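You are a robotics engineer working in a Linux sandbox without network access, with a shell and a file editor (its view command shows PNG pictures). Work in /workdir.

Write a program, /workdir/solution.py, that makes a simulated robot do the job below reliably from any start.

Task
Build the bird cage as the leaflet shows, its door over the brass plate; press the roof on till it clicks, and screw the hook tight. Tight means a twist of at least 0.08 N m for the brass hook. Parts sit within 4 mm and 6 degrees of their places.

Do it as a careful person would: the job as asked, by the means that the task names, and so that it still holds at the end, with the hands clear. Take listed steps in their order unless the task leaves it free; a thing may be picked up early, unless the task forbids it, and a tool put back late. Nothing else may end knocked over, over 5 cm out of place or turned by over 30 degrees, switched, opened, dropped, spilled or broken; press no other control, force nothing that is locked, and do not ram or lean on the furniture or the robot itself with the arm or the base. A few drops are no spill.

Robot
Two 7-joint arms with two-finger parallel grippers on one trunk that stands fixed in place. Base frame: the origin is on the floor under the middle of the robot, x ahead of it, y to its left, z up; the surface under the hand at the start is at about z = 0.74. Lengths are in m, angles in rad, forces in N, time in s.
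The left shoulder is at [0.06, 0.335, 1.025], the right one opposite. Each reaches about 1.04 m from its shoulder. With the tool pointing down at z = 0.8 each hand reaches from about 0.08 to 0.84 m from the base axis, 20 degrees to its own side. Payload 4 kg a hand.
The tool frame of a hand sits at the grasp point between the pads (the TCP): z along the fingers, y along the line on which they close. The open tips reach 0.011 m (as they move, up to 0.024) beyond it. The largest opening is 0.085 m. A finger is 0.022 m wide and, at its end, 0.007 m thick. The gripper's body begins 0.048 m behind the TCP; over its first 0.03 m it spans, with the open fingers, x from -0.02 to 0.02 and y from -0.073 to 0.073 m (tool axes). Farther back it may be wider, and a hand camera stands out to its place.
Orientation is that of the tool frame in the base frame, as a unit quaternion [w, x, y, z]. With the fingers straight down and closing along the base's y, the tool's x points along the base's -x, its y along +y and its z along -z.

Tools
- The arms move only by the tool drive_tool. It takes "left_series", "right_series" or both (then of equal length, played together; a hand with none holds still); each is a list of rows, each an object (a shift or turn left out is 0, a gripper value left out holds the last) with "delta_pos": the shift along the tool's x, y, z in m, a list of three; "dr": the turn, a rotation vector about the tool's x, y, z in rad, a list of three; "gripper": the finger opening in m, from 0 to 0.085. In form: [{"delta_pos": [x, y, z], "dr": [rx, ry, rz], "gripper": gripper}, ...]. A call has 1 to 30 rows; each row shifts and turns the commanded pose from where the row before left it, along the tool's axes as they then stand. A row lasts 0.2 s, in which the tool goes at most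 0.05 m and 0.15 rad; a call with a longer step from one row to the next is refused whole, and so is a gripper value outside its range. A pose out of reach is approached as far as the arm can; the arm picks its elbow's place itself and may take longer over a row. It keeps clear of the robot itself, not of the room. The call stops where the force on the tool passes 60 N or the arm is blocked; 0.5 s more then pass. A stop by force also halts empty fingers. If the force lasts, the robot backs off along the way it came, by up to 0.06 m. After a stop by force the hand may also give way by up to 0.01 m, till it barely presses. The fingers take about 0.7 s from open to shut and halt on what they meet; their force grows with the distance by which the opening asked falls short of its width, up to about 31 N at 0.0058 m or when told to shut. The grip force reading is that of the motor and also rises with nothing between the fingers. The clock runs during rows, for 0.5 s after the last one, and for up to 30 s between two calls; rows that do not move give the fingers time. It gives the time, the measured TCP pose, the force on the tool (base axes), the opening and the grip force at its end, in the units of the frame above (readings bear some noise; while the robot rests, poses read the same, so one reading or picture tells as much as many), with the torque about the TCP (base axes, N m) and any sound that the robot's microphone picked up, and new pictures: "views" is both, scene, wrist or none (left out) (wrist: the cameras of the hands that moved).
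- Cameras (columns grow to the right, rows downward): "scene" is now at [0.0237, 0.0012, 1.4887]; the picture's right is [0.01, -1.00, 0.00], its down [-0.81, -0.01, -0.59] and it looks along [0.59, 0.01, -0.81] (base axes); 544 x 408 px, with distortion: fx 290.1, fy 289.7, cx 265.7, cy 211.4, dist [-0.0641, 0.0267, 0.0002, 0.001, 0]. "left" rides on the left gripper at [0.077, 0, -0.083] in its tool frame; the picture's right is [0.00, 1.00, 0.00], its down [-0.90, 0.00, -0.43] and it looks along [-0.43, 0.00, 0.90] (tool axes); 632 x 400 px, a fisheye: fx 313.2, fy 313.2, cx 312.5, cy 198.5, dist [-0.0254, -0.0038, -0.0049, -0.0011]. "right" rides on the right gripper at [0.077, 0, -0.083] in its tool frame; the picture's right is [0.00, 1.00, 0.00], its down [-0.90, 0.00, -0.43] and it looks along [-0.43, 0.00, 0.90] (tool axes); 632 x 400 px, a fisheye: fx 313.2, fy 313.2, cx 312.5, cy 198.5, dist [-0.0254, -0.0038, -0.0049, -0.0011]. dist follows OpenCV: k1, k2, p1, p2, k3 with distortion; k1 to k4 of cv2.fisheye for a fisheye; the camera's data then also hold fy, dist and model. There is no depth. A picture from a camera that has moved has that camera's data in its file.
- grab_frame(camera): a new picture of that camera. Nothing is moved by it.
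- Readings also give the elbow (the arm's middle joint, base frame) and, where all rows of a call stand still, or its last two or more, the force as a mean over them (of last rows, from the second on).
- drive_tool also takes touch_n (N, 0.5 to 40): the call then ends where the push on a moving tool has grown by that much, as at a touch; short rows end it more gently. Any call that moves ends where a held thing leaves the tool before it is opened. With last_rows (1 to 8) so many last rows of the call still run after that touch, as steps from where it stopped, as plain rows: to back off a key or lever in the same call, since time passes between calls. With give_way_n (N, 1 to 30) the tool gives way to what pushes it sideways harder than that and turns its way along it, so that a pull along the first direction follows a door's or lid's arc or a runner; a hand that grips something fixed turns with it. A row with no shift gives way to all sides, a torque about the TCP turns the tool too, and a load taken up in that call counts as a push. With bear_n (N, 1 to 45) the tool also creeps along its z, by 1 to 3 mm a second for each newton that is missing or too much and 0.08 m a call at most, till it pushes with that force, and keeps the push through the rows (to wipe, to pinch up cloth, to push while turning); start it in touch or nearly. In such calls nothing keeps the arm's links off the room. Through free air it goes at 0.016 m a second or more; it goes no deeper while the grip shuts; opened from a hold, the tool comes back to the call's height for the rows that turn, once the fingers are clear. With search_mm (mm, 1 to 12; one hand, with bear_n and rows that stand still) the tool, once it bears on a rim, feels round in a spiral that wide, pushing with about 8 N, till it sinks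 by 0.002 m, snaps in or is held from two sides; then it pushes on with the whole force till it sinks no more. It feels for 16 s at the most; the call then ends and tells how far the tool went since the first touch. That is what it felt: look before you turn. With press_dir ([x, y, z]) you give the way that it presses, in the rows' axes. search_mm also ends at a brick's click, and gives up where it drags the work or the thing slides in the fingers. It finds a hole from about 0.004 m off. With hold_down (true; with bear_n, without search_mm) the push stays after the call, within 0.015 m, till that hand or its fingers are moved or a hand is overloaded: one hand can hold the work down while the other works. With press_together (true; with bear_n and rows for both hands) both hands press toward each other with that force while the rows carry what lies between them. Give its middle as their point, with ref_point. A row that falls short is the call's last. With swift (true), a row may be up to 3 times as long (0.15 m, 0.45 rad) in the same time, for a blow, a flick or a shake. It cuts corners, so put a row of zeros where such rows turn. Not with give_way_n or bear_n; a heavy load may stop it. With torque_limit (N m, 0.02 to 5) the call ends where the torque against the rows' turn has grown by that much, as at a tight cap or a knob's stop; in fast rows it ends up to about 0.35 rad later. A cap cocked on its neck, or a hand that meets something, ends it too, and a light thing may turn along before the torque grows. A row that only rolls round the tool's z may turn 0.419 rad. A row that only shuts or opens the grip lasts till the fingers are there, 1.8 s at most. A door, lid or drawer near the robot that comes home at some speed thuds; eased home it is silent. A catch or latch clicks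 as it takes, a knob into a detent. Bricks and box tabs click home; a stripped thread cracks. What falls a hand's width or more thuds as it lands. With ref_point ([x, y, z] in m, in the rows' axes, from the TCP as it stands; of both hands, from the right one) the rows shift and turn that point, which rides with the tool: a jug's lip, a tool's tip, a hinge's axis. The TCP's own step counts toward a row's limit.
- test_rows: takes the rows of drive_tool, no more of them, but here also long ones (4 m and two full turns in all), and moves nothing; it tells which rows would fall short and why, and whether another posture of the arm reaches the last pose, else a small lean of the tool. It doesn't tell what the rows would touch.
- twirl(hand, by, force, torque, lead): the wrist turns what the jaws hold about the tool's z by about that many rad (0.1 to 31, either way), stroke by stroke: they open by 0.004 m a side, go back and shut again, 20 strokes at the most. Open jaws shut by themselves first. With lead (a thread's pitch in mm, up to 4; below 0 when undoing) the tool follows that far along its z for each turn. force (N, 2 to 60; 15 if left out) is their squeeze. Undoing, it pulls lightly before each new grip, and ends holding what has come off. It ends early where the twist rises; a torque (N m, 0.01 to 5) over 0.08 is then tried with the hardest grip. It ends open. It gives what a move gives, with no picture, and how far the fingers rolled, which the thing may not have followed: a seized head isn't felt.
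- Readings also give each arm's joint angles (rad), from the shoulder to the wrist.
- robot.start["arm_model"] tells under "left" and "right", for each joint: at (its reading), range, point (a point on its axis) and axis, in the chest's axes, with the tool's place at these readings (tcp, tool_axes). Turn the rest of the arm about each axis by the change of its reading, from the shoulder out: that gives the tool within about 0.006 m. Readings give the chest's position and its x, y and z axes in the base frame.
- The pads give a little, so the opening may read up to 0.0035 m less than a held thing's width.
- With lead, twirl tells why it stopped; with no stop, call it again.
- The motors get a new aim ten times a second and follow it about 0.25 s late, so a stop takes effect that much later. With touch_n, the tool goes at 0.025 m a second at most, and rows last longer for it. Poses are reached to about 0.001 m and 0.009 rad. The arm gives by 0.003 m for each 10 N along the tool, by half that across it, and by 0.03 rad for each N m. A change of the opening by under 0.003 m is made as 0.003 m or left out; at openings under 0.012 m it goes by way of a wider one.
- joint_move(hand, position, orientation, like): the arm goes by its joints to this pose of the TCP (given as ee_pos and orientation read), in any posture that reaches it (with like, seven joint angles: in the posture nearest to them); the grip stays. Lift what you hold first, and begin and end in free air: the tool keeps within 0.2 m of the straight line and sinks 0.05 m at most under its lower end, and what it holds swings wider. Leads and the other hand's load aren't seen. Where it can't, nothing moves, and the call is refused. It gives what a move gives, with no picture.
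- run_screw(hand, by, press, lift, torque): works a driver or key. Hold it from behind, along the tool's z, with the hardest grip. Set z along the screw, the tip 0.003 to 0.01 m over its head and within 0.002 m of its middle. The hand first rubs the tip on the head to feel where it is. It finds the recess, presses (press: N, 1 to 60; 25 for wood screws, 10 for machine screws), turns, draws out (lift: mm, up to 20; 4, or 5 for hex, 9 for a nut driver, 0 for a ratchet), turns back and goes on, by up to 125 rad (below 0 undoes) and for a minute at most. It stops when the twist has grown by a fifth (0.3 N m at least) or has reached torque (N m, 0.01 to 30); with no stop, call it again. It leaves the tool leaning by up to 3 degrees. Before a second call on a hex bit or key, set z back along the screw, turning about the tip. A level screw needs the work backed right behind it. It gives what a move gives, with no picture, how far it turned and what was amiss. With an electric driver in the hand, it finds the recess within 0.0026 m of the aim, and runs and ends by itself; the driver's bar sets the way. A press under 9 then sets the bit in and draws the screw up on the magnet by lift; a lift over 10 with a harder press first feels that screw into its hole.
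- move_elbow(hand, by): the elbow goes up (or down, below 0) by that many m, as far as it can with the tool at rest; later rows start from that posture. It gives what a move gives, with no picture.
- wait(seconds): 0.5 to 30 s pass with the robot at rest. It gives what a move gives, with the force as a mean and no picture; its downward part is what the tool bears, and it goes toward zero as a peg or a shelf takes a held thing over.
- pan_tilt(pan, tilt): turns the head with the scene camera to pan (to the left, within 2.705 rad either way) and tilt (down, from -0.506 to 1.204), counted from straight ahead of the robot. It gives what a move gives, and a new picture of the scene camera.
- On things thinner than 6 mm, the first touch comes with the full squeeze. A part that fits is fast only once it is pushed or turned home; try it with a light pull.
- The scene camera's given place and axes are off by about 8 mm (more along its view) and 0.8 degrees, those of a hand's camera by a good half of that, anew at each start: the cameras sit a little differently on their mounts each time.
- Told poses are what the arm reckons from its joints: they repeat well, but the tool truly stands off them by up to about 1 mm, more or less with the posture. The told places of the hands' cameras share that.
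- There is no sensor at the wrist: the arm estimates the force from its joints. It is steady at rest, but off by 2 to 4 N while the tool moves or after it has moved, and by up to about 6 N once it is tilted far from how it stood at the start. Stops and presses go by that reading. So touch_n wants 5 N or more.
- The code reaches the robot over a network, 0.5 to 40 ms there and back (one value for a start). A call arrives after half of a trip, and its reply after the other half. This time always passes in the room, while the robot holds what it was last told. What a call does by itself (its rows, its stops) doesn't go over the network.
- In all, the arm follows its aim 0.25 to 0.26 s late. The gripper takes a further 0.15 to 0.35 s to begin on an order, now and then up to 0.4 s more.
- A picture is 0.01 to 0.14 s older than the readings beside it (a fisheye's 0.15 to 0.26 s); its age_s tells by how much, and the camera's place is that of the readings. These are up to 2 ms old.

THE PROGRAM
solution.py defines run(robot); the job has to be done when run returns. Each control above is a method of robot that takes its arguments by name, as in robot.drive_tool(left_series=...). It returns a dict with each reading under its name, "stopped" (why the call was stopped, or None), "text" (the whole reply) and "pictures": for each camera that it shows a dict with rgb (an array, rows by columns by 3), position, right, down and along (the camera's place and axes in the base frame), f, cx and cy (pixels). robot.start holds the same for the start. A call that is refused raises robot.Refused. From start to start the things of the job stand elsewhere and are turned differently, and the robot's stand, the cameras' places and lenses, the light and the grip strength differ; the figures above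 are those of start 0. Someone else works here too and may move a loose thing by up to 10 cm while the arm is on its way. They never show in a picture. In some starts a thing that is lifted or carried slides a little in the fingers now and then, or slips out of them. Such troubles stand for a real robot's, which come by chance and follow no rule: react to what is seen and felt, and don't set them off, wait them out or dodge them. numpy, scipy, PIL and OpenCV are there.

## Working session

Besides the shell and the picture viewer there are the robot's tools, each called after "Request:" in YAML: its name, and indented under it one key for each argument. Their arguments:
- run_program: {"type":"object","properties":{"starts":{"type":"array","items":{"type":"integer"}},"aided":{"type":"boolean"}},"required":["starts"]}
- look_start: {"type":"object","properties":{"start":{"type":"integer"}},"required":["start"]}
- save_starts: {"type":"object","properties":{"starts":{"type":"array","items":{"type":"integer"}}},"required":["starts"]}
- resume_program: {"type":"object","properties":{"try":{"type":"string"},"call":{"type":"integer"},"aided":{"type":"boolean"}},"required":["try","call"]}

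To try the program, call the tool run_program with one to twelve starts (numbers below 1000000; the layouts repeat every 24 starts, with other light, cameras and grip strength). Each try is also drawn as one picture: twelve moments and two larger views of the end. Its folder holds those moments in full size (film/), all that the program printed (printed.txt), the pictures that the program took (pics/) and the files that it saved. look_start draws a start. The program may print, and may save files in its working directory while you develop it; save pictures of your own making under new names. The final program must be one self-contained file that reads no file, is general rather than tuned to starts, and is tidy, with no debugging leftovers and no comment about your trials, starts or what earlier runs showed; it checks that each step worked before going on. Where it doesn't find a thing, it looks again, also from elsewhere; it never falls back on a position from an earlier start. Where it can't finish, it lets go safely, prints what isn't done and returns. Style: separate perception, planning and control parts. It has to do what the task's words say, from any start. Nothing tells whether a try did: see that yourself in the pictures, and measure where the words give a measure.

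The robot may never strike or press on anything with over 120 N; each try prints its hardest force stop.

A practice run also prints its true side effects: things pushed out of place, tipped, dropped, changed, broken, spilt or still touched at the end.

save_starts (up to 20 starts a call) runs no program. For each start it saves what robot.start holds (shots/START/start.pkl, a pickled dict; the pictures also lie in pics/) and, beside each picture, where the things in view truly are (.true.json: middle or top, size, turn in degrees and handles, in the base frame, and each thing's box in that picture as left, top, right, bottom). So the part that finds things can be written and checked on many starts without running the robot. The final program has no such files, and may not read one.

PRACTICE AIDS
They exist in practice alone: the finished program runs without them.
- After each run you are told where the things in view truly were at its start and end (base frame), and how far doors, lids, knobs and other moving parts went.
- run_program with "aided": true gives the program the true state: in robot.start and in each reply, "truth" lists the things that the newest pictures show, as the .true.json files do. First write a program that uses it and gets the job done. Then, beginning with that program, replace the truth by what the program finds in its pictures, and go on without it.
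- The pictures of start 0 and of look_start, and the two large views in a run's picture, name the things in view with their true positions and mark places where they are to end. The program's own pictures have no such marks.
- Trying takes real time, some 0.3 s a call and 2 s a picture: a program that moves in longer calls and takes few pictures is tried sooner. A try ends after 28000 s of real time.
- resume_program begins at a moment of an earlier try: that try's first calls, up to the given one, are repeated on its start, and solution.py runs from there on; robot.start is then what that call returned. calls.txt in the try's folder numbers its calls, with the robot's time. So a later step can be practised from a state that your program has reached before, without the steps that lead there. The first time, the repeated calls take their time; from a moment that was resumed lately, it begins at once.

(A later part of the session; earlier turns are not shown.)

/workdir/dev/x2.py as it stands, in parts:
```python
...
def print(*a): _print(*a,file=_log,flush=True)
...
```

Request:
run_program:
  starts: [12,13,14,15,16,17,18,19,20,21,22,23]
  aided: false

```text
start 12: the program ran to its end; ended at 1597 s after 685 calls; force stops 0; side effects: none; picture: runs/047_start12/film.png
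truly, at the start (base frame, m): side grille middle [0.728, 0.308, 0.832], turned -100.0 degrees; side grille middle [0.783, 0.298, 0.832], turned -100.0 degrees; back grille middle [0.85, 0.287, 0.832], turned -100.0 degrees; front grille middle [0.668, 0.319, 0.832], turned -100.0 degrees; sliding door middle [0.516, -0.373, 0.794], turned -109.0 degrees; floor pan middle [0.544, 0.195, 0.751], turned -91.0 degrees; wooden perch middle [0.584, 0.416, 0.772], turned -95.0 degrees; seed cup middle [0.516, -0.178, 0.755], turned -90.0 degrees; seed cup middle [0.538, -0.28, 0.755], turned -63.0 degrees; cage roof middle [0.728, -0.324, 0.771], turned -85.0 degrees; brass hook middle [0.502, -0.442, 0.79], turned -19.0 degrees; perch holder middle [0.584, 0.416, 0.757], turned -95.0 degrees; cage frame middle [0.615, -0.02, 0.834], turned -90.0 degrees; grille holder middle [0.756, 0.303, 0.765], turned -100.0 degrees; door holder middle [0.517, -0.399, 0.761], turned -109.0 degrees
truly, at the end (base frame, m): side grille middle [0.615, -0.109, 0.844], turned 0.0 degrees; side grille middle [0.615, 0.068, 0.844], turned 180.0 degrees; back grille middle [0.69, -0.02, 0.844], turned 90.0 degrees; front grille middle [0.515, -0.02, 0.844], turned -90.0 degrees; sliding door middle [0.505, -0.02, 0.822], turned -90.0 degrees; floor pan middle [0.615, -0.02, 0.769], turned -90.0 degrees; wooden perch middle [0.615, -0.021, 0.846], turned -90.0 degrees; seed cup middle [0.686, -0.063, 0.857], turned 129.0 degrees; seed cup middle [0.686, 0.022, 0.857], turned 21.0 degrees; cage roof middle [0.615, -0.02, 0.952], turned -90.0 degrees; brass hook middle [0.615, -0.02, 1.004], turned -12.0 degrees; door holder middle [0.516, -0.4, 0.761], turned -108.0 degrees
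The floor pan is in place.
The first side grille is in place.
The second side grille is in place.
The back grille is in place.
The first seed cup is in place.
The second seed cup is in place.
The perch is in place.
The front grille is in place.
The sliding door is in place.
The roof is in place.
The hook is in place.
The cage is built, the roof has clicked and the hook is tight.

start 13: the program ran to its end; ended at 1441 s after 641 calls; force stops 0; side effects: none; picture: runs/047_start13/film.png
truly, at the start (base frame, m): side grille middle [0.745, 0.285, 0.832], turned -78.0 degrees; side grille middle [0.799, 0.296, 0.832], turned -78.0 degrees; back grille middle [0.866, 0.31, 0.832], turned -78.0 degrees; front grille middle [0.684, 0.273, 0.832], turned -78.0 degrees; sliding door middle [0.497, -0.346, 0.794], turned -88.0 degrees; floor pan middle [0.556, 0.186, 0.751], turned -83.0 degrees; wooden perch middle [0.606, 0.371, 0.772], turned -92.0 degrees; seed cup middle [0.532, -0.178, 0.755], turned -87.0 degrees; seed cup middle [0.462, -0.263, 0.755], turned -55.0 degrees; cage roof middle [0.71, -0.267, 0.771], turned -86.0 degrees; brass hook middle [0.509, -0.415, 0.79], turned 2.0 degrees; cage frame middle [0.615, -0.02, 0.834], turned -90.0 degrees; door holder middle [0.507, -0.37, 0.761], turned -88.0 degrees
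truly, at the end (base frame, m): side grille middle [0.615, -0.108, 0.844], turned 0.0 degrees; side grille middle [0.616, 0.067, 0.844], turned 180.0 degrees; back grille middle [0.69, -0.02, 0.844], turned 90.0 degrees; front grille middle [0.515, -0.02, 0.844], turned -90.0 degrees; sliding door middle [0.506, -0.02, 0.822], turned -90.0 degrees; floor pan middle [0.616, -0.02, 0.769], turned -90.0 degrees; wooden perch middle [0.615, -0.02, 0.846], turned -90.0 degrees; seed cup middle [0.685, 0.023, 0.857], turned -174.0 degrees; seed cup middle [0.685, -0.063, 0.857], turned 4.0 degrees; cage roof middle [0.615, -0.02, 0.952], turned -90.0 degrees; brass hook middle [0.615, -0.02, 1.004], turned 2.0 degrees; door holder middle [0.507, -0.37, 0.761], turned -88.0 degrees
The floor pan is in place.
The first side grille is in place.
The second side grille is in place.
The back grille is in place.
The first seed cup is in place.
The second seed cup is in place.
The perch is in place.
The front grille is in place.
The sliding door is in place.
The roof is in place.
The hook is in place.
The cage is built, the roof has clicked and the hook is tight.

start 14: the program ran to its end; ended at 1889 s after 806 calls; force stops 0; side effects: none; picture: runs/047_start14/film.png
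truly, at the start (base frame, m): side grille middle [0.733, 0.245, 0.832], turned -98.0 degrees; side grille middle [0.787, 0.238, 0.832], turned -98.0 degrees; back grille middle [0.855, 0.228, 0.832], turned -98.0 degrees; front grille middle [0.671, 0.253, 0.832], turned -98.0 degrees; sliding door middle [0.457, -0.341, 0.794], turned -85.0 degrees; floor pan middle [0.525, 0.188, 0.751], turned -85.0 degrees; wooden perch middle [0.604, 0.427, 0.772], turned -95.0 degrees; seed cup middle [0.532, -0.182, 0.755], turned -112.0 degrees; seed cup middle [0.563, -0.287, 0.755], turned -96.0 degrees; cage roof middle [0.709, -0.278, 0.771], turned -90.0 degrees; brass hook middle [0.472, -0.41, 0.79], turned 5.0 degrees; door holder middle [0.468, -0.365, 0.761], turned -85.0 degrees; cage frame middle [0.615, -0.02, 0.834], turned -90.0 degrees
truly, at the end (base frame, m): side grille middle [0.615, -0.108, 0.844], turned 0.0 degrees; side grille middle [0.615, 0.068, 0.844], turned 180.0 degrees; back grille middle [0.69, -0.02, 0.844], turned 90.0 degrees; front grille middle [0.515, -0.02, 0.844], turned -90.0 degrees; sliding door middle [0.505, -0.02, 0.822], turned -90.0 degrees; floor pan middle [0.615, -0.021, 0.769], turned -90.0 degrees; wooden perch middle [0.615, -0.019, 0.846], turned -90.0 degrees; seed cup middle [0.685, -0.063, 0.857], turned 116.0 degrees; seed cup middle [0.685, 0.023, 0.857], turned -175.0 degrees; cage roof middle [0.615, -0.02, 0.952], turned -90.0 degrees; brass hook middle [0.615, -0.02, 1.004], turned 1.0 degrees; door holder middle [0.468, -0.365, 0.761], turned -85.0 degrees
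Trouble: the floor pan has shifted too far in the fingers.
The floor pan is in place.
Trouble: the first side grille slipped out of the fingers.
The first side grille is in place.
The second side grille is in place.
The back grille is in place.
The first seed cup is in place.
The second seed cup is in place.
The perch is in place.
The front grille is in place.
The sliding door is in place.
The roof is in place.
The hook is in place.
The cage is built, the roof has clicked and the hook is tight.

start 15: the program ran to its end; ended at 1499 s after 648 calls; force stops 0; side effects: none; picture: runs/047_start15/film.png
truly, at the start (base frame, m): side grille middle [0.724, 0.302, 0.832], turned -87.0 degrees; side grille middle [0.779, 0.305, 0.832], turned -87.0 degrees; back grille middle [0.848, 0.308, 0.832], turned -87.0 degrees; front grille middle [0.663, 0.299, 0.832], turned -87.0 degrees; sliding door middle [0.476, -0.366, 0.794], turned -77.0 degrees; floor pan middle [0.548, 0.226, 0.751], turned -92.0 degrees; wooden perch middle [0.518, 0.414, 0.772], turned -93.0 degrees; seed cup middle [0.462, -0.118, 0.755], turned -109.0 degrees; seed cup middle [0.487, -0.202, 0.755], turned -87.0 degrees; cage roof middle [0.696, -0.29, 0.771], turned -85.0 degrees; brass hook middle [0.501, -0.432, 0.79], turned 13.0 degrees; door holder middle [0.49, -0.388, 0.761], turned -77.0 degrees; cage frame middle [0.615, -0.02, 0.834], turned -90.0 degrees
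truly, at the end (base frame, m): side grille middle [0.615, -0.107, 0.844], turned 0.0 degrees; side grille middle [0.615, 0.068, 0.844], turned -180.0 degrees; back grille middle [0.69, -0.02, 0.844], turned 90.0 degrees; front grille middle [0.515, -0.019, 0.844], turned -90.0 degrees; sliding door middle [0.505, -0.019, 0.822], turned -90.0 degrees; floor pan middle [0.614, -0.02, 0.769], turned -90.0 degrees; wooden perch middle [0.615, -0.02, 0.846], turned -90.0 degrees; seed cup middle [0.685, -0.063, 0.857], turned -79.0 degrees; seed cup middle [0.685, 0.024, 0.857], turned -175.0 degrees; cage roof middle [0.615, -0.02, 0.952], turned -90.0 degrees; brass hook middle [0.615, -0.02, 1.004], turned 0.0 degrees; door holder middle [0.49, -0.388, 0.761], turned -77.0 degrees; perch holder middle [0.518, 0.414, 0.757], turned -93.0 degrees
The floor pan is in place.
The first side grille is in place.
The second side grille is in place.
The back grille is in place.
The first seed cup is in place.
The second seed cup is in place.
The perch is in place.
Trouble: the front grille is not where it was.
The front grille is in place.
The sliding door is in place.
The roof is in place.
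The hook is in place.
The cage is built, the roof has clicked and the hook is tight.

start 16: the program ran to its end; ended at 1724 s after 682 calls; force stops 0; side effects: none; picture: runs/047_start16/film.png
truly, at the start (base frame, m): side grille middle [0.731, 0.243, 0.832], turned -92.0 degrees; side grille middle [0.786, 0.241, 0.832], turned -92.0 degrees; back grille middle [0.855, 0.238, 0.832], turned -92.0 degrees; front grille middle [0.67, 0.246, 0.832], turned -92.0 degrees; sliding door middle [0.509, -0.383, 0.794], turned -90.0 degrees; floor pan middle [0.529, 0.217, 0.751], turned -90.0 degrees; wooden perch middle [0.483, 0.399, 0.772], turned -79.0 degrees; seed cup middle [0.488, -0.163, 0.755], turned -94.0 degrees; seed cup middle [0.604, -0.187, 0.755], turned -73.0 degrees; cage roof middle [0.697, -0.336, 0.771], turned -89.0 degrees; brass hook middle [0.518, -0.453, 0.79], turned 0.0 degrees; door holder middle [0.518, -0.408, 0.761], turned -90.0 degrees; cage frame middle [0.615, -0.02, 0.834], turned -90.0 degrees; perch holder middle [0.483, 0.399, 0.757], turned -79.0 degrees
truly, at the end (base frame, m): side grille middle [0.616, -0.107, 0.844], turned 1.0 degrees; side grille middle [0.614, 0.069, 0.844], turned -179.0 degrees; back grille middle [0.689, -0.018, 0.844], turned 91.0 degrees; front grille middle [0.514, -0.019, 0.844], turned -89.0 degrees; sliding door middle [0.505, -0.019, 0.822], turned -89.0 degrees; floor pan middle [0.616, -0.019, 0.769], turned -89.0 degrees; wooden perch middle [0.615, -0.019, 0.846], turned -89.0 degrees; seed cup middle [0.684, -0.061, 0.857], turned 138.0 degrees; seed cup middle [0.683, 0.025, 0.857], turned -90.0 degrees; cage roof middle [0.614, -0.019, 0.952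], turned -89.0 degrees; brass hook middle [0.614, -0.019, 1.004], turned 2.0 degrees; perch holder middle [0.483, 0.399, 0.757], turned -78.0 degrees; door holder middle [0.518, -0.408, 0.761], turned -89.0 degrees
The floor pan is in place.
The first side grille is in place.
The second side grille is in place.
The back grille is in place.
The first seed cup is in place.
The second seed cup is in place.
The perch is in place.
The front grille is in place.
The sliding door is in place.
The roof is in place.
The hook is in place.
The cage is built, the roof has clicked and the hook is tight.

start 17: the program ran to its end; ended at 1540 s after 675 calls; force stops 0; side effects: none; picture: runs/047_start17/film.png
truly, at the start (base frame, m): side grille middle [0.744, 0.284, 0.832], turned -106.0 degrees; side grille middle [0.797, 0.27, 0.832], turned -106.0 degrees; back grille middle [0.863, 0.251, 0.832], turned -106.0 degrees; front grille middle [0.685, 0.301, 0.832], turned -106.0 degrees; sliding door middle [0.456, -0.312, 0.794], turned -86.0 degrees; floor pan middle [0.555, 0.184, 0.751], turned -93.0 degrees; wooden perch middle [0.482, 0.378, 0.772], turned -75.0 degrees; seed cup middle [0.54, -0.169, 0.755], turned -85.0 degrees; seed cup middle [0.467, -0.181, 0.755], turned -109.0 degrees; cage roof middle [0.698, -0.299, 0.771], turned -93.0 degrees; brass hook middle [0.47, -0.382, 0.79], turned 4.0 degrees; door holder middle [0.467, -0.337, 0.761], turned -86.0 degrees; cage frame middle [0.615, -0.02, 0.834], turned -90.0 degrees
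truly, at the end (base frame, m): side grille middle [0.616, -0.108, 0.844], turned 0.0 degrees; side grille middle [0.616, 0.067, 0.844], turned -180.0 degrees; back grille middle [0.69, -0.02, 0.844], turned 90.0 degrees; front grille middle [0.515, -0.019, 0.844], turned -90.0 degrees; sliding door middle [0.505, -0.02, 0.822], turned -90.0 degrees; floor pan middle [0.615, -0.02, 0.769], turned -90.0 degrees; wooden perch middle [0.615, -0.02, 0.846], turned -90.0 degrees; seed cup middle [0.685, 0.023, 0.857], turned -173.0 degrees; seed cup middle [0.685, -0.063, 0.857], turned -79.0 degrees; cage roof middle [0.615, -0.02, 0.952], turned -90.0 degrees; brass hook middle [0.615, -0.02, 1.004], turned 3.0 degrees; door holder middle [0.466, -0.336, 0.761], turned -85.0 degrees; perch holder middle [0.482, 0.378, 0.757], turned -75.0 degrees
The floor pan is in place.
The first side grille is in place.
The second side grille is in place.
The back grille is in place.
The first seed cup is in place.
The second seed cup is in place.
The perch is in place.
The front grille is in place.
The sliding door is in place.
Trouble: the roof is not where it was.
The roof is in place.
The hook is in place.
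The cage is built, the roof has clicked and the hook is tight.

start 18: the program ran to its end; ended at 1515 s after 652 calls; force stops 0; side effects: none; picture: runs/047_start18/film.png
truly, at the start (base frame, m): side grille middle [0.754, 0.286, 0.832], turned -89.0 degrees; side grille middle [0.809, 0.287, 0.832], turned -89.0 degrees; back grille middle [0.877, 0.287, 0.832], turned -89.0 degrees; front grille middle [0.692, 0.285, 0.832], turned -89.0 degrees; sliding door middle [0.549, -0.38, 0.794], turned -88.0 degrees; floor pan middle [0.571, 0.182, 0.751], turned -96.0 degrees; wooden perch middle [0.523, 0.407, 0.772], turned -82.0 degrees; seed cup middle [0.467, -0.135, 0.755], turned -64.0 degrees; seed cup middle [0.527, -0.281, 0.755], turned -120.0 degrees; cage roof middle [0.744, -0.305, 0.771], turned -92.0 degrees; brass hook middle [0.56, -0.45, 0.79], turned 2.0 degrees; door holder middle [0.559, -0.405, 0.761], turned -88.0 degrees; cage frame middle [0.615, -0.02, 0.834], turned -90.0 degrees
truly, at the end (base frame, m): side grille middle [0.615, -0.108, 0.844], turned 0.0 degrees; side grille middle [0.615, 0.069, 0.844], turned -180.0 degrees; back grille middle [0.689, -0.02, 0.844], turned 90.0 degrees; front grille middle [0.515, -0.02, 0.844], turned -90.0 degrees; sliding door middle [0.505, -0.02, 0.822], turned -90.0 degrees; floor pan middle [0.615, -0.019, 0.769], turned -90.0 degrees; wooden perch middle [0.615, -0.02, 0.846], turned -90.0 degrees; seed cup middle [0.684, 0.023, 0.857], turned -153.0 degrees; seed cup middle [0.685, -0.063, 0.857], turned -83.0 degrees; cage roof middle [0.615, -0.02, 0.952], turned -90.0 degrees; brass hook middle [0.615, -0.02, 1.004], turned 3.0 degrees; perch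 holder middle [0.523, 0.407, 0.757], turned -82.0 degrees
The floor pan is in place.
The first side grille is in place.
The second side grille is in place.
The back grille is in place.
Trouble: the first seed cup is not where it was.
The first seed cup is in place.
The second seed cup is in place.
The perch is in place.
The front grille is in place.
The sliding door is in place.
The roof is in place.
The hook is in place.
The cage is built, the roof has clicked and the hook is tight.

start 19: the program ran to its end; ended at 1583 s after 665 calls; force stops 0; side effects: none; picture: runs/047_start19/film.png
truly, at the start (base frame, m): side grille middle [0.751, 0.265, 0.832], turned -83.0 degrees; side grille middle [0.805, 0.272, 0.832], turned -83.0 degrees; back grille middle [0.873, 0.28, 0.832], turned -83.0 degrees; front grille middle [0.69, 0.257, 0.832], turned -83.0 degrees; sliding door middle [0.504, -0.385, 0.794], turned -59.0 degrees; floor pan middle [0.565, 0.2, 0.751], turned -79.0 degrees; wooden perch middle [0.51, 0.393, 0.772], turned -90.0 degrees; seed cup middle [0.458, -0.161, 0.755], turned -81.0 degrees; seed cup middle [0.547, -0.245, 0.755], turned -55.0 degrees; cage roof middle [0.723, -0.292, 0.771], turned -88.0 degrees; brass hook middle [0.548, -0.44, 0.79], turned 31.0 degrees; door holder middle [0.525, -0.401, 0.761], turned -59.0 degrees; cage frame middle [0.615, -0.02, 0.834], turned -90.0 degrees
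truly, at the end (base frame, m): side grille middle [0.615, -0.109, 0.844], turned 0.0 degrees; side grille middle [0.617, 0.066, 0.844], turned 180.0 degrees; back grille middle [0.69, -0.023, 0.844], turned 90.0 degrees; front grille middle [0.516, -0.021, 0.844], turned -90.0 degrees; sliding door middle [0.506, -0.02, 0.822], turned -90.0 degrees; floor pan middle [0.616, -0.021, 0.769], turned -90.0 degrees; wooden perch middle [0.616, -0.021, 0.846], turned -90.0 degrees; seed cup middle [0.685, -0.065, 0.857], turned -50.0 degrees; seed cup middle [0.685, 0.021, 0.857], turned -141.0 degrees; cage roof middle [0.615, -0.022, 0.952], turned -90.0 degrees; brass hook middle [0.615, -0.022, 1.004], turned 2.0 degrees; perch holder middle [0.51, 0.393, 0.757], turned -90.0 degrees; door holder middle [0.525, -0.402, 0.761], turned -59.0 degrees
The floor pan is in place.
The first side grille is in place.
The second side grille is in place.
The back grille is in place.
The first seed cup is in place.
The second seed cup is in place.
The perch is in place.
The front grille is in place.
The sliding door is in place.
The roof is in place.
The hook is in place.
The cage is built, the roof has clicked and the hook is tight.

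start 20: the program ran to its end; ended at 1484 s after 659 calls; force stops 0; side effects: none; picture: runs/047_start20/film.png
truly, at the start (base frame, m): side grille middle [0.732, 0.281, 0.832], turned -89.0 degrees; side grille middle [0.787, 0.283, 0.832], turned -89.0 degrees; back grille middle [0.856, 0.284, 0.832], turned -89.0 degrees; front grille middle [0.671, 0.28, 0.832], turned -89.0 degrees; sliding door middle [0.536, -0.346, 0.794], turned -101.0 degrees; floor pan middle [0.548, 0.179, 0.751], turned -91.0 degrees; wooden perch middle [0.581, 0.371, 0.772], turned -97.0 degrees; seed cup middle [0.546, -0.185, 0.755], turned -109.0 degrees; seed cup middle [0.464, -0.266, 0.755], turned -78.0 degrees; cage roof middle [0.712, -0.302, 0.771], turned -93.0 degrees; brass hook middle [0.532, -0.416, 0.79], turned -11.0 degrees; door holder middle [0.54, -0.372, 0.761], turned -101.0 degrees; cage frame middle [0.615, -0.02, 0.834], turned -90.0 degrees; perch holder middle [0.581, 0.371, 0.757], turned -97.0 degrees
truly, at the end (base frame, m): side grille middle [0.615, -0.108, 0.844], turned 0.0 degrees; side grille middle [0.615, 0.069, 0.844], turned -180.0 degrees; back grille middle [0.689, -0.02, 0.844], turned 90.0 degrees; front grille middle [0.515, -0.021, 0.844], turned -90.0 degrees; sliding door middle [0.505, -0.021, 0.822], turned -90.0 degrees; floor pan middle [0.614, -0.019, 0.769], turned -90.0 degrees; wooden perch middle [0.615, -0.019, 0.846], turned -90.0 degrees; seed cup middle [0.685, -0.063, 0.857], turned 115.0 degrees; seed cup middle [0.685, 0.023, 0.857], turned -168.0 degrees; cage roof middle [0.615, -0.02, 0.952], turned -90.0 degrees; brass hook middle [0.615, -0.02, 1.004], turned 2.0 degrees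; door holder middle [0.54, -0.372, 0.761], turned -101.0 degrees
The floor pan is in place.
The first side grille is in place.
The second side grille is in place.
The back grille is in place.
The first seed cup is in place.
The second seed cup is in place.
The perch is in place.
The front grille is in place.
The sliding door is in place.
The roof is in place.
The hook is in place.
The cage is built, the roof has clicked and the hook is tight.

start 21: the program ran to its end; ended at 1463 s after 655 calls; force stops 0; side effects: none; picture: runs/047_start21/film.png
truly, at the start (base frame, m): side grille middle [0.739, 0.24, 0.832], turned -98.0 degrees; side grille middle [0.793, 0.233, 0.832], turned -98.0 degrees; back grille middle [0.861, 0.224, 0.832], turned -98.0 degrees; front grille middle [0.677, 0.248, 0.832], turned -98.0 degrees; sliding door middle [0.468, -0.282, 0.794], turned -92.0 degrees; floor pan middle [0.528, 0.223, 0.751], turned -107.0 degrees; wooden perch middle [0.521, 0.423, 0.772], turned -88.0 degrees; seed cup middle [0.5, -0.187, 0.755], turned -104.0 degrees; seed cup middle [0.563, -0.205, 0.755], turned -103.0 degrees; cage roof middle [0.72, -0.304, 0.771], turned -87.0 degrees; brass hook middle [0.476, -0.352, 0.79], turned -2.0 degrees; door holder middle [0.477, -0.307, 0.761], turned -92.0 degrees; perch holder middle [0.521, 0.423, 0.757], turned -88.0 degrees; cage frame middle [0.615, -0.02, 0.834], turned -90.0 degrees; grille holder middle [0.766, 0.237, 0.765], turned -98.0 degrees
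truly, at the end (base frame, m): side grille middle [0.615, -0.108, 0.844], turned 0.0 degrees; side grille middle [0.615, 0.067, 0.844], turned 180.0 degrees; back grille middle [0.69, -0.021, 0.844], turned 90.0 degrees; front grille middle [0.515, -0.019, 0.844], turned -90.0 degrees; sliding door middle [0.505, -0.019, 0.822], turned -90.0 degrees; floor pan middle [0.616, -0.02, 0.769], turned -90.0 degrees; wooden perch middle [0.615, -0.02, 0.846], turned -90.0 degrees; seed cup middle [0.685, 0.022, 0.857], turned -67.0 degrees; seed cup middle [0.685, -0.064, 0.857], turned 148.0 degrees; cage roof middle [0.615, -0.02, 0.952], turned -90.0 degrees; brass hook middle [0.615, -0.02, 1.004], turned 0.0 degrees; door holder middle [0.477, -0.307, 0.761], turned -92.0 degrees; perch holder middle [0.521, 0.423, 0.757], turned -88.0 degrees
The floor pan is in place.
The first side grille is in place.
The second side grille is in place.
The back grille is in place.
The first seed cup is in place.
The second seed cup is in place.
The perch is in place.
The front grille is in place.
The sliding door is in place.
The roof is in place.
The hook is in place.
The cage is built, the roof has clicked and the hook is tight.

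start 22: the program ran to its end; ended at 1688 s after 724 calls; force stops 0; side effects: none; picture: runs/047_start22/film.png
truly, at the start (base frame, m): side grille middle [0.72, 0.303, 0.832], turned -90.0 degrees; side grille middle [0.775, 0.303, 0.832], turned -90.0 degrees; back grille middle [0.844, 0.302, 0.832], turned -90.0 degrees; front grille middle [0.659, 0.304, 0.832], turned -90.0 degrees; sliding door middle [0.455, -0.24, 0.794], turned -86.0 degrees; floor pan middle [0.534, 0.224, 0.751], turned -81.0 degrees; wooden perch middle [0.532, 0.404, 0.772], turned -117.0 degrees; seed cup middle [0.543, -0.188, 0.755], turned -63.0 degrees; seed cup middle [0.553, -0.285, 0.755], turned -97.0 degrees; cage roof middle [0.708, -0.287, 0.771], turned -85.0 degrees; brass hook middle [0.469, -0.309, 0.79], turned 4.0 degrees; door holder middle [0.466, -0.264, 0.761], turned -86.0 degrees; cage frame middle [0.615, -0.02, 0.834], turned -90.0 degrees; perch holder middle [0.532, 0.404, 0.757], turned -117.0 degrees
truly, at the end (base frame, m): side grille middle [0.615, -0.106, 0.844], turned 1.0 degrees; side grille middle [0.612, 0.069, 0.844], turned -179.0 degrees; back grille middle [0.688, -0.018, 0.844], turned 91.0 degrees; front grille middle [0.514, -0.02, 0.844], turned -89.0 degrees; sliding door middle [0.504, -0.021, 0.822], turned -89.0 degrees; floor pan middle [0.612, -0.018, 0.769], turned -89.0 degrees; wooden perch middle [0.613, -0.018, 0.846], turned -89.0 degrees; seed cup middle [0.685, -0.061, 0.857], turned 163.0 degrees; seed cup middle [0.683, 0.026, 0.857], turned 6.0 degrees; cage roof middle [0.613, -0.018, 0.952], turned -89.0 degrees; brass hook middle [0.613, -0.018, 1.004], turned 3.0 degrees;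 door holder middle [0.466, -0.265, 0.761], turned -86.0 degrees; perch holder middle [0.531, 0.404, 0.757], turned -117.0 degrees
Trouble: the floor pan is not where it was.
Trouble: the floor pan has shifted too far in the fingers.
The floor pan is in place.
The first side grille is in place.
The second side grille is in place.
The back grille is in place.
The first seed cup is in place.
The second seed cup is in place.
The perch is in place.
The front grille is in place.
The sliding door is in place.
The roof is in place.
The hook is in place.
The cage is built, the roof has clicked and the hook is tight.

start 23: the program ran to its end; ended at 1605 s after 656 calls; force stops 0; side effects: none; picture: runs/047_start23/film.png
truly, at the start (base frame, m): side grille middle [0.754, 0.285, 0.832], turned -88.0 degrees; side grille middle [0.809, 0.286, 0.832], turned -88.0 degrees; back grille middle [0.877, 0.288, 0.832], turned -88.0 degrees; front grille middle [0.692, 0.283, 0.832], turned -88.0 degrees; sliding door middle [0.517, -0.369, 0.794], turned -125.0 degrees; floor pan middle [0.576, 0.223, 0.751], turned -82.0 degrees; wooden perch middle [0.523, 0.417, 0.772], turned -126.0 degrees; seed cup middle [0.476, -0.196, 0.755], turned -100.0 degrees; seed cup middle [0.548, -0.281, 0.755], turned -104.0 degrees; cage roof middle [0.723, -0.272, 0.771], turned -90.0 degrees; brass hook middle [0.484, -0.431, 0.79], turned -35.0 degrees; door holder middle [0.51, -0.394, 0.761], turned -125.0 degrees; cage frame middle [0.615, -0.02, 0.834], turned -90.0 degrees
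truly, at the end (base frame, m): side grille middle [0.614, -0.107, 0.844], turned 0.0 degrees; side grille middle [0.615, 0.069, 0.844], turned -180.0 degrees; back grille middle [0.689, -0.019, 0.844], turned 90.0 degrees; front grille middle [0.515, -0.018, 0.844], turned -90.0 degrees; sliding door middle [0.505, -0.018, 0.822], turned -90.0 degrees; floor pan middle [0.614, -0.019, 0.769], turned -90.0 degrees; wooden perch middle [0.615, -0.018, 0.846], turned -90.0 degrees; seed cup middle [0.685, -0.062, 0.857], turned -69.0 degrees; seed cup middle [0.684, 0.024, 0.857], turned 6.0 degrees; cage roof middle [0.614, -0.019, 0.952], turned -90.0 degrees; brass hook middle [0.614, -0.019, 1.004], turned 2.0 degrees; door holder middle [0.51, -0.394, 0.761], turned -125.0 degrees; perch holder middle [0.523, 0.417, 0.757], turned -126.0 degrees
The floor pan is in place.
The first side grille is in place.
The second side grille is in place.
The back grille is in place.
The first seed cup is in place.
The second seed cup is in place.
The perch is in place.
The front grille is in place.
The sliding door is in place.
The roof is in place.
The hook is in place.
The cage is built, the roof has clicked and the hook is tight.
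```

```bash
cd /workdir; md5sum solution.py; ls runs/047_start12 runs/047_start12/film; tail -22 runs/047_start12/calls.txt | cut -c1-260; echo; tail -16 runs/047_start13/calls.txt | cut -c1-260; grep -A1 ' twirl ' runs/046_start98/log.txt | cut -c1-330
```

```text
26b08bc6c3b61d448ad3ff97c1090807  solution.py
runs/047_start12:
calls.txt
film
film.png
pics
printed.txt
solution.py

runs/047_start12/film:
00_0s.png
01_40s.png
02_95s.png
03_159s.png
04_242s.png
05_360s.png
06_522s.png
07_724s.png
08_991s.png
09_1169s.png
10_1368s.png
11_1597s.png
664 1353.6 s drive_tool
665 1354.8 s drive_tool
666 1358.3 s drive_tool
667 1359.8 s drive_tool
668 1360.7 s drive_tool
669 1368.2 s joint_move
670 1431.3 s twirl
671 1491.2 s twirl
672 1557.2 s twirl
673 1569.5 s twirl
674 1570.8 s drive_tool
675 1572.1 s drive_tool
676 1579.3 s joint_move
677 1580.4 s drive_tool
678 1581.5 s wait
679 1581.5 s grab_frame
680 1582.5 s wait
681 1582.5 s grab_frame
682 1585.2 s drive_tool
683 1592.2 s joint_move
684 1593.1 s drive_tool
685 1596.7 s joint_move

626 1276.1 s twirl
627 1335.8 s twirl
628 1401.9 s twirl
629 1414.1 s twirl
630 1415.7 s drive_tool
631 1417.0 s drive_tool
632 1424.2 s joint_move
633 1425.3 s drive_tool
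634 1426.3 s wait
635 1426.3 s grab_frame
636 1427.4 s wait
637 1427.4 s grab_frame
638 1429.9 s drive_tool
639 1436.9 s joint_move
640 1437.8 s drive_tool
641 1441.3 s joint_move
  #632 r twirl 0 {'by': 15, 'force': 15, 'torque': 0.18, 'lead': 1.0} [0.6151, -0.02, 1.0022] F [-2.2, -1.3, -0.7] [0.14, -0.38, 0.01] w 0.0392 q [ 0.64  0.87  0.43  0.67 -0.31  1.63 -2.81] ey -0.14 t 1295.1
      >> fingers rolled: 14.992 | strokes: 6
  #633 r twirl 0 {'by': 15, 'force': 15, 'torque': 0.18, 'lead': 1.0} [0.6145, -0.0207, 0.9999] F [-2.5, -1.0, -1.0] [0.05, -0.25, -0.12] w 0.0387 q [ 0.64  0.87  0.42  0.68 -0.32  1.63 -2.82] ey -0.14 t 1354.2
      >> fingers rolled: 12.566 | strokes: 5
  #634 r twirl 0 {'by': 15, 'force': 15, 'torque': 0.18, 'lead': 1.0} [0.6148, -0.0202, 0.9983] F [-1.8, -0.2, 0.9] [-0.06, -0.2, -0.21] w 0.0392 q [ 0.49  0.88 -0.08  0.65  0.07  1.62 -0.08] ey -0.18 t 1421.2
      >> fingers rolled: 10.297 | strokes: 6 | stopped: the twist at the wrist rose to the torque asked for
  #635 r twirl 0 {'by': 15, 'force': 15, 'torque': 0.18, 'lead': 1.0} [0.6149, -0.0203, 0.9984] F [-1.6, 0.8, -0.4] [-0.15, -0.27, -0.06] w 0.0385 q [ 0.49  0.88 -0.06  0.65  0.05  1.62 -0.18] ey -0.18 t 1433.0
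      >> fingers rolled: 0.035 | strokes: 2 | stopped: the twist at the wrist rose to the torque asked for
```

View /workdir/runs/047_start12/film.png

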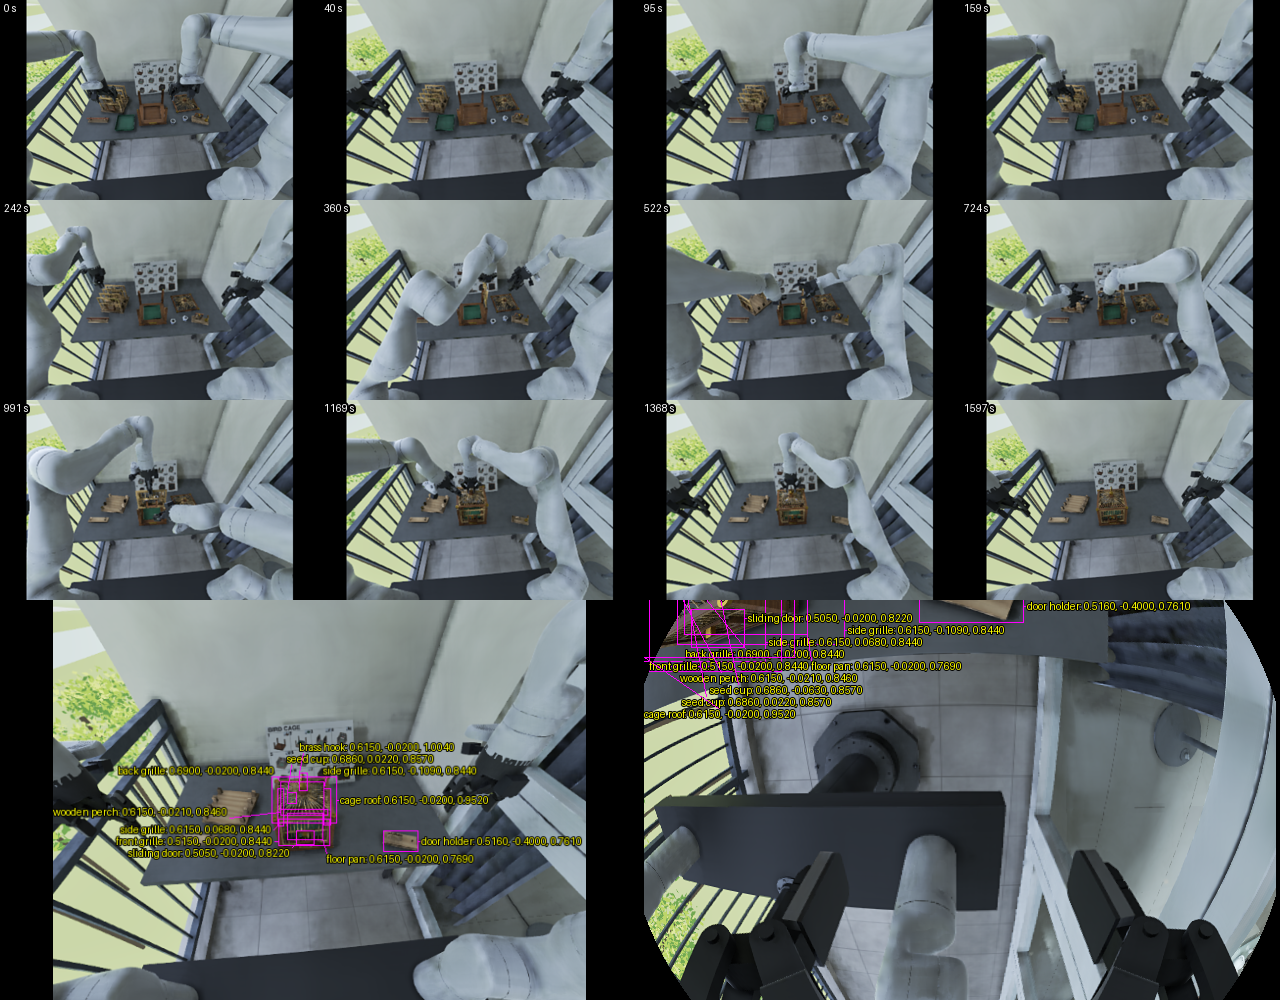

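```bash
cd /workdir && cmp solution.py dev/solution_final1.py && cat > dev/torque_probe.py <<'E'
def run(robot):
    def hook(r):
        return [(t["centre"], t.get("yaw")) for t in r.get("truth") or [] if "hook" in t["name"]]
    print("last twirl:", [l for l in robot.start["text"].split("\n") if l.startswith(("fingers", "strokes", "stopped", "heard"))])
    side = min(("left", "right"), key=lambda s: abs(robot.start[s + "_ee_pos"][1]))
    rows = side + "_series"
    r = robot.drive_tool(**{rows: [{"gripper": 0.0}]})
    r = robot.wait(seconds=1.0)
    zero = r[side + "_torque"][2]
    print("gripped", r[side + "_gripper_width"], "torque", r[side + "_torque"], hook(robot.grab_frame(camera=side)))
    for k in range(1, 13):
        r = robot.drive_tool(**{rows: [{"dr": [0, 0, 0.012]}]})
        heard = [l for l in r["text"].split("\n") if "heard" in l]
        r = robot.wait(seconds=0.6)
        twist = r[side + "_torque"][2] - zero
        print("%.1f deg asked, twist %.3f" % (k * 0.6875, twist), r[side + "_orientation"], heard, hook(robot.grab_frame(camera=side)))
        if abs(twist) > 0.33:
            break
    robot.drive_tool(**{rows: [{"gripper": 0.085}]})
E
cp dev/torque_probe.py solution.py
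```

```text
(no output)
```

Request:
resume_program:
  try: "047_start12"
  call: 673
  aided: true

```text
start 12: the program ran to its end; ended at 1596 s after 40 calls; force stops 0; side effects: none; picture: runs/048_start12/film.png
truly, at the start (base frame, m): side grille middle [0.728, 0.308, 0.832], turned -100.0 degrees; side grille middle [0.783, 0.298, 0.832], turned -100.0 degrees; back grille middle [0.85, 0.287, 0.832], turned -100.0 degrees; front grille middle [0.668, 0.319, 0.832], turned -100.0 degrees; sliding door middle [0.516, -0.373, 0.794], turned -109.0 degrees; floor pan middle [0.544, 0.195, 0.751], turned -91.0 degrees; wooden perch middle [0.584, 0.416, 0.772], turned -95.0 degrees; seed cup middle [0.516, -0.178, 0.755], turned -90.0 degrees; seed cup middle [0.538, -0.28, 0.755], turned -63.0 degrees; cage roof middle [0.728, -0.324, 0.771], turned -85.0 degrees; brass hook middle [0.502, -0.442, 0.79], turned -19.0 degrees; perch holder middle [0.584, 0.416, 0.757], turned -95.0 degrees; cage frame middle [0.615, -0.02, 0.834], turned -90.0 degrees; grille holder middle [0.756, 0.303, 0.765], turned -100.0 degrees; door holder middle [0.517, -0.399, 0.761], turned -109.0 degrees
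truly, at the end (base frame, m): side grille middle [0.615, -0.109, 0.844], turned 0.0 degrees; side grille middle [0.615, 0.068, 0.844], turned 180.0 degrees; back grille middle [0.69, -0.02, 0.844], turned 90.0 degrees; front grille middle [0.515, -0.02, 0.844], turned -90.0 degrees; sliding door middle [0.505, -0.02, 0.822], turned -90.0 degrees; floor pan middle [0.615, -0.02, 0.769], turned -90.0 degrees; wooden perch middle [0.615, -0.021, 0.846], turned -90.0 degrees; seed cup middle [0.686, -0.063, 0.857], turned 129.0 degrees; seed cup middle [0.686, 0.022, 0.857], turned 21.0 degrees; cage roof middle [0.615, -0.02, 0.952], turned -90.0 degrees; brass hook middle [0.615, -0.02, 1.004], turned -15.0 degrees; cage frame middle [0.615, -0.02, 0.834], turned -90.0 degrees; cage leaflet middle [0.98, -0.081, 0.873], turned -85.0 degrees; grille holder middle [0.76, 0.304, 0.765], turned -102.0 degrees
last twirl: ['fingers rolled: 0.227', 'strokes: 2', 'stopped: the twist at the wrist rose to the torque asked for']
gripped 0.0256 torque [-0.13, 0.15, 0.11] [([0.615, -0.02, 1.004], -12.0)]
0.7 deg asked, twist 0.100 [0.001, 0.991, 0.136, -0.006] [] [([0.615, -0.02, 1.004], -13.0)]
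1.4 deg asked, twist 0.090 [0.001, 0.992, 0.129, -0.006] [] [([0.615, -0.02, 1.004], -13.0)]
2.1 deg asked, twist 0.120 [0.001, 0.992, 0.125, -0.006] [] [([0.615, -0.02, 1.004], -14.0)]
2.8 deg asked, twist 0.080 [0.001, 0.993, 0.118, -0.006] [] [([0.615, -0.02, 1.004], -14.0)]
3.4 deg asked, twist 0.050 [0.001, 0.994, 0.112, -0.006] [] [([0.615, -0.02, 1.004], -15.0)]
4.1 deg asked, twist 0.120 [0.001, 0.995, 0.104, -0.006] [] [([0.615, -0.02, 1.004], -15.0)]
4.8 deg asked, twist 0.100 [0.001, 0.995, 0.1, -0.006] [] [([0.615, -0.02, 1.004], -15.0)]
5.5 deg asked, twist 0.100 [0.001, 0.996, 0.093, -0.006] [] [([0.615, -0.02, 1.004], -15.0)]
6.2 deg asked, twist 0.150 [0.001, 0.996, 0.089, -0.006] [] [([0.615, -0.02, 1.004], -15.0)]
6.9 deg asked, twist 0.130 [0.0, 0.997, 0.083, -0.006] [] [([0.615, -0.02, 1.004], -15.0)]
7.6 deg asked, twist 0.100 [0.001, 0.997, 0.077, -0.006] [] [([0.615, -0.02, 1.004], -15.0)]
8.2 deg asked, twist 0.140 [0.001, 0.997, 0.071, -0.006] [] [([0.615, -0.02, 1.004], -15.0)]
```

```bash
cd /workdir && cp dev/solution_final1.py solution.py && md5sum solution.py dev/solution_final1.py && python3 -m py_compile solution.py && wc -l solution.py && grep -n -E "open\(|truth|\.save|imwrite|pickle|np\.load|json" solution.py | head; ls runs | tail -20
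```

```text
26b08bc6c3b61d448ad3ff97c1090807  solution.py
26b08bc6c3b61d448ad3ff97c1090807  dev/solution_final1.py
2447 solution.py
046_start197
046_start267
046_start268
046_start269
046_start270
046_start289
046_start98
047_start12
047_start13
047_start14
047_start15
047_start16
047_start17
047_start18
047_start19
047_start20
047_start21
047_start22
047_start23
048_start12
```

View /workdir/runs/047_start14/film.png

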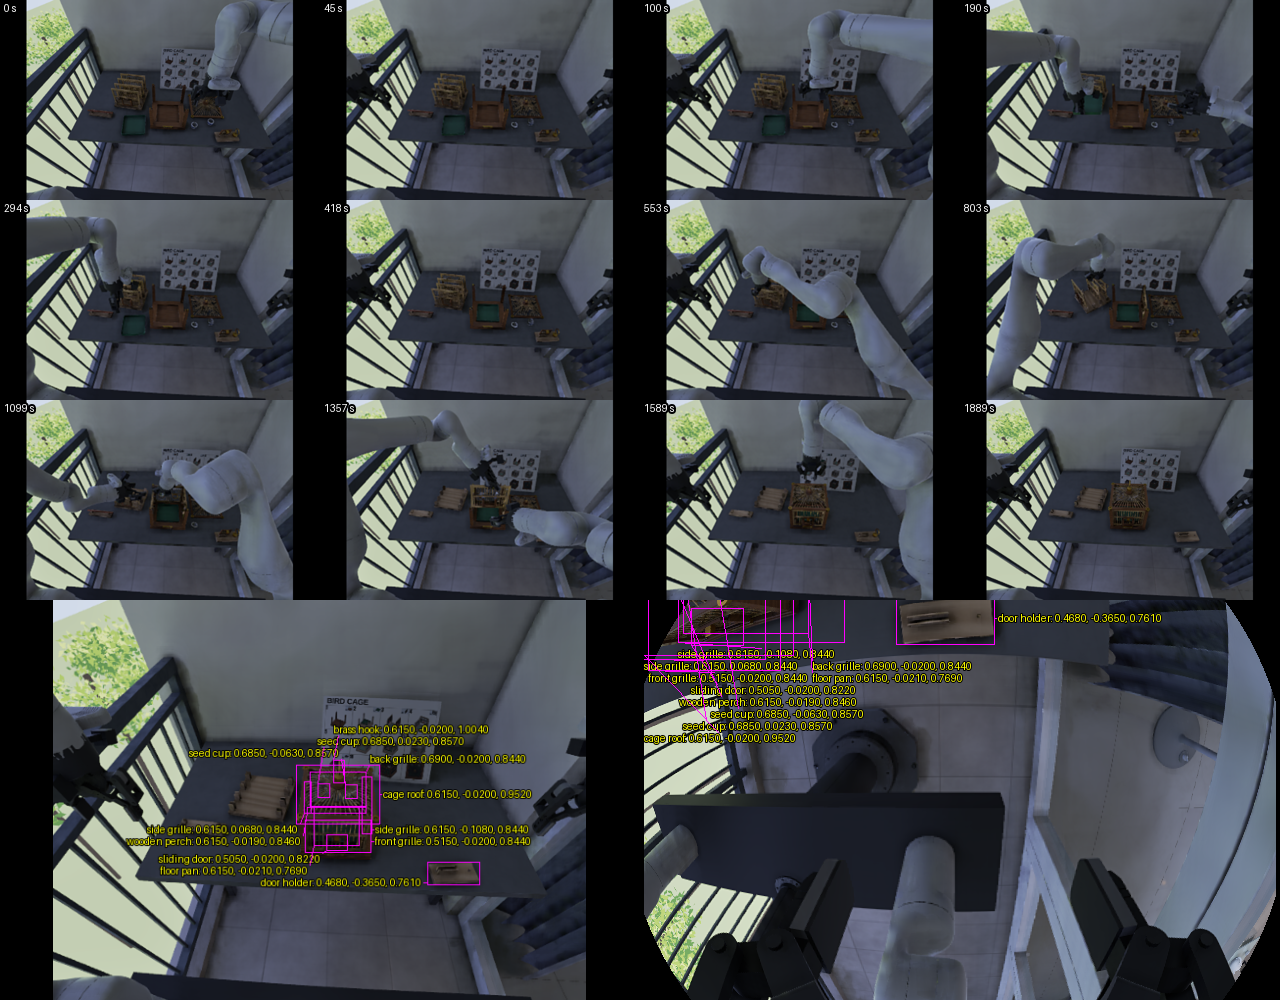

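```bash
cd /workdir && for s in 12 13 14 15 16 17 18 19 20 21 22 23; do echo "== $s"; cat runs/047_start$s/printed.txt | cut -c1-170; done; ls runs/047_start14; md5sum runs/047_start14/*.py 2>/dev/null
```

```text
== 12
The floor pan is in place.
The first side grille is in place.
The second side grille is in place.
The back grille is in place.
The first seed cup is in place.
The second seed cup is in place.
The perch is in place.
The front grille is in place.
The sliding door is in place.
The roof is in place.
The hook is in place.
The cage is built, the roof has clicked and the hook is tight.
== 13
The floor pan is in place.
The first side grille is in place.
The second side grille is in place.
The back grille is in place.
The first seed cup is in place.
The second seed cup is in place.
The perch is in place.
The front grille is in place.
The sliding door is in place.
The roof is in place.
The hook is in place.
The cage is built, the roof has clicked and the hook is tight.
== 14
Trouble: the floor pan has shifted too far in the fingers.
The floor pan is in place.
Trouble: the first side grille slipped out of the fingers.
The first side grille is in place.
The second side grille is in place.
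The back grille is in place.
The first seed cup is in place.
The second seed cup is in place.
The perch is in place.
The front grille is in place.
The sliding door is in place.
The roof is in place.
The hook is in place.
The cage is built, the roof has clicked and the hook is tight.
== 15
The floor pan is in place.
The first side grille is in place.
The second side grille is in place.
The back grille is in place.
The first seed cup is in place.
The second seed cup is in place.
The perch is in place.
Trouble: the front grille is not where it was.
The front grille is in place.
The sliding door is in place.
The roof is in place.
The hook is in place.
The cage is built, the roof has clicked and the hook is tight.
== 16
The floor pan is in place.
The first side grille is in place.
The second side grille is in place.
The back grille is in place.
The first seed cup is in place.
The second seed cup is in place.
The perch is in place.
The front grille is in place.
The sliding door is in place.
The roof is in place.
The hook is in place.
The cage is built, the roof has clicked and the hook is tight.
== 17
The floor pan is in place.
The first side grille is in place.
The second side grille is in place.
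The back grille is in place.
The first seed cup is in place.
The second seed cup is in place.
The perch is in place.
The front grille is in place.
The sliding door is in place.
Trouble: the roof is not where it was.
The roof is in place.
The hook is in place.
The cage is built, the roof has clicked and the hook is tight.
== 18
The floor pan is in place.
The first side grille is in place.
The second side grille is in place.
The back grille is in place.
Trouble: the first seed cup is not where it was.
The first seed cup is in place.
The second seed cup is in place.
The perch is in place.
The front grille is in place.
The sliding door is in place.
The roof is in place.
The hook is in place.
The cage is built, the roof has clicked and the hook is tight.
== 19
The floor pan is in place.
The first side grille is in place.
The second side grille is in place.
The back grille is in place.
The first seed cup is in place.
The second seed cup is in place.
The perch is in place.
The front grille is in place.
The sliding door is in place.
The roof is in place.
The hook is in place.
The cage is built, the roof has clicked and the hook is tight.
== 20
The floor pan is in place.
The first side grille is in place.
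The second side grille is in place.
The back grille is in place.
The first seed cup is in place.
The second seed cup is in place.
The perch is in place.
The front grille is in place.
The sliding door is in place.
The roof is in place.
The hook is in place.
The cage is built, the roof has clicked and the hook is tight.
== 21
The floor pan is in place.
The first side grille is in place.
The second side grille is in place.
The back grille is in place.
The first seed cup is in place.
The second seed cup is in place.
The perch is in place.
The front grille is in place.
The sliding door is in place.
The roof is in place.
The hook is in place.
The cage is built, the roof has clicked and the hook is tight.
== 22
Trouble: the floor pan is not where it was.
Trouble: the floor pan has shifted too far in the fingers.
The floor pan is in place.
The first side grille is in place.
The second side grille is in place.
The back grille is in place.
The first seed cup is in place.
The second seed cup is in place.
The perch is in place.
The front grille is in place.
The sliding door is in place.
The roof is in place.
The hook is in place.
The cage is built, the roof has clicked and the hook is tight.
== 23
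The floor pan is in place.
The first side grille is in place.
The second side grille is in place.
The back grille is in place.
The first seed cup is in place.
The second seed cup is in place.
The perch is in place.
The front grille is in place.
The sliding door is in place.
The roof is in place.
The hook is in place.
The cage is built, the roof has clicked and the hook is tight.
calls.txt
film
film.png
pics
printed.txt
solution.py
26b08bc6c3b61d448ad3ff97c1090807  runs/047_start14/solution.py
```

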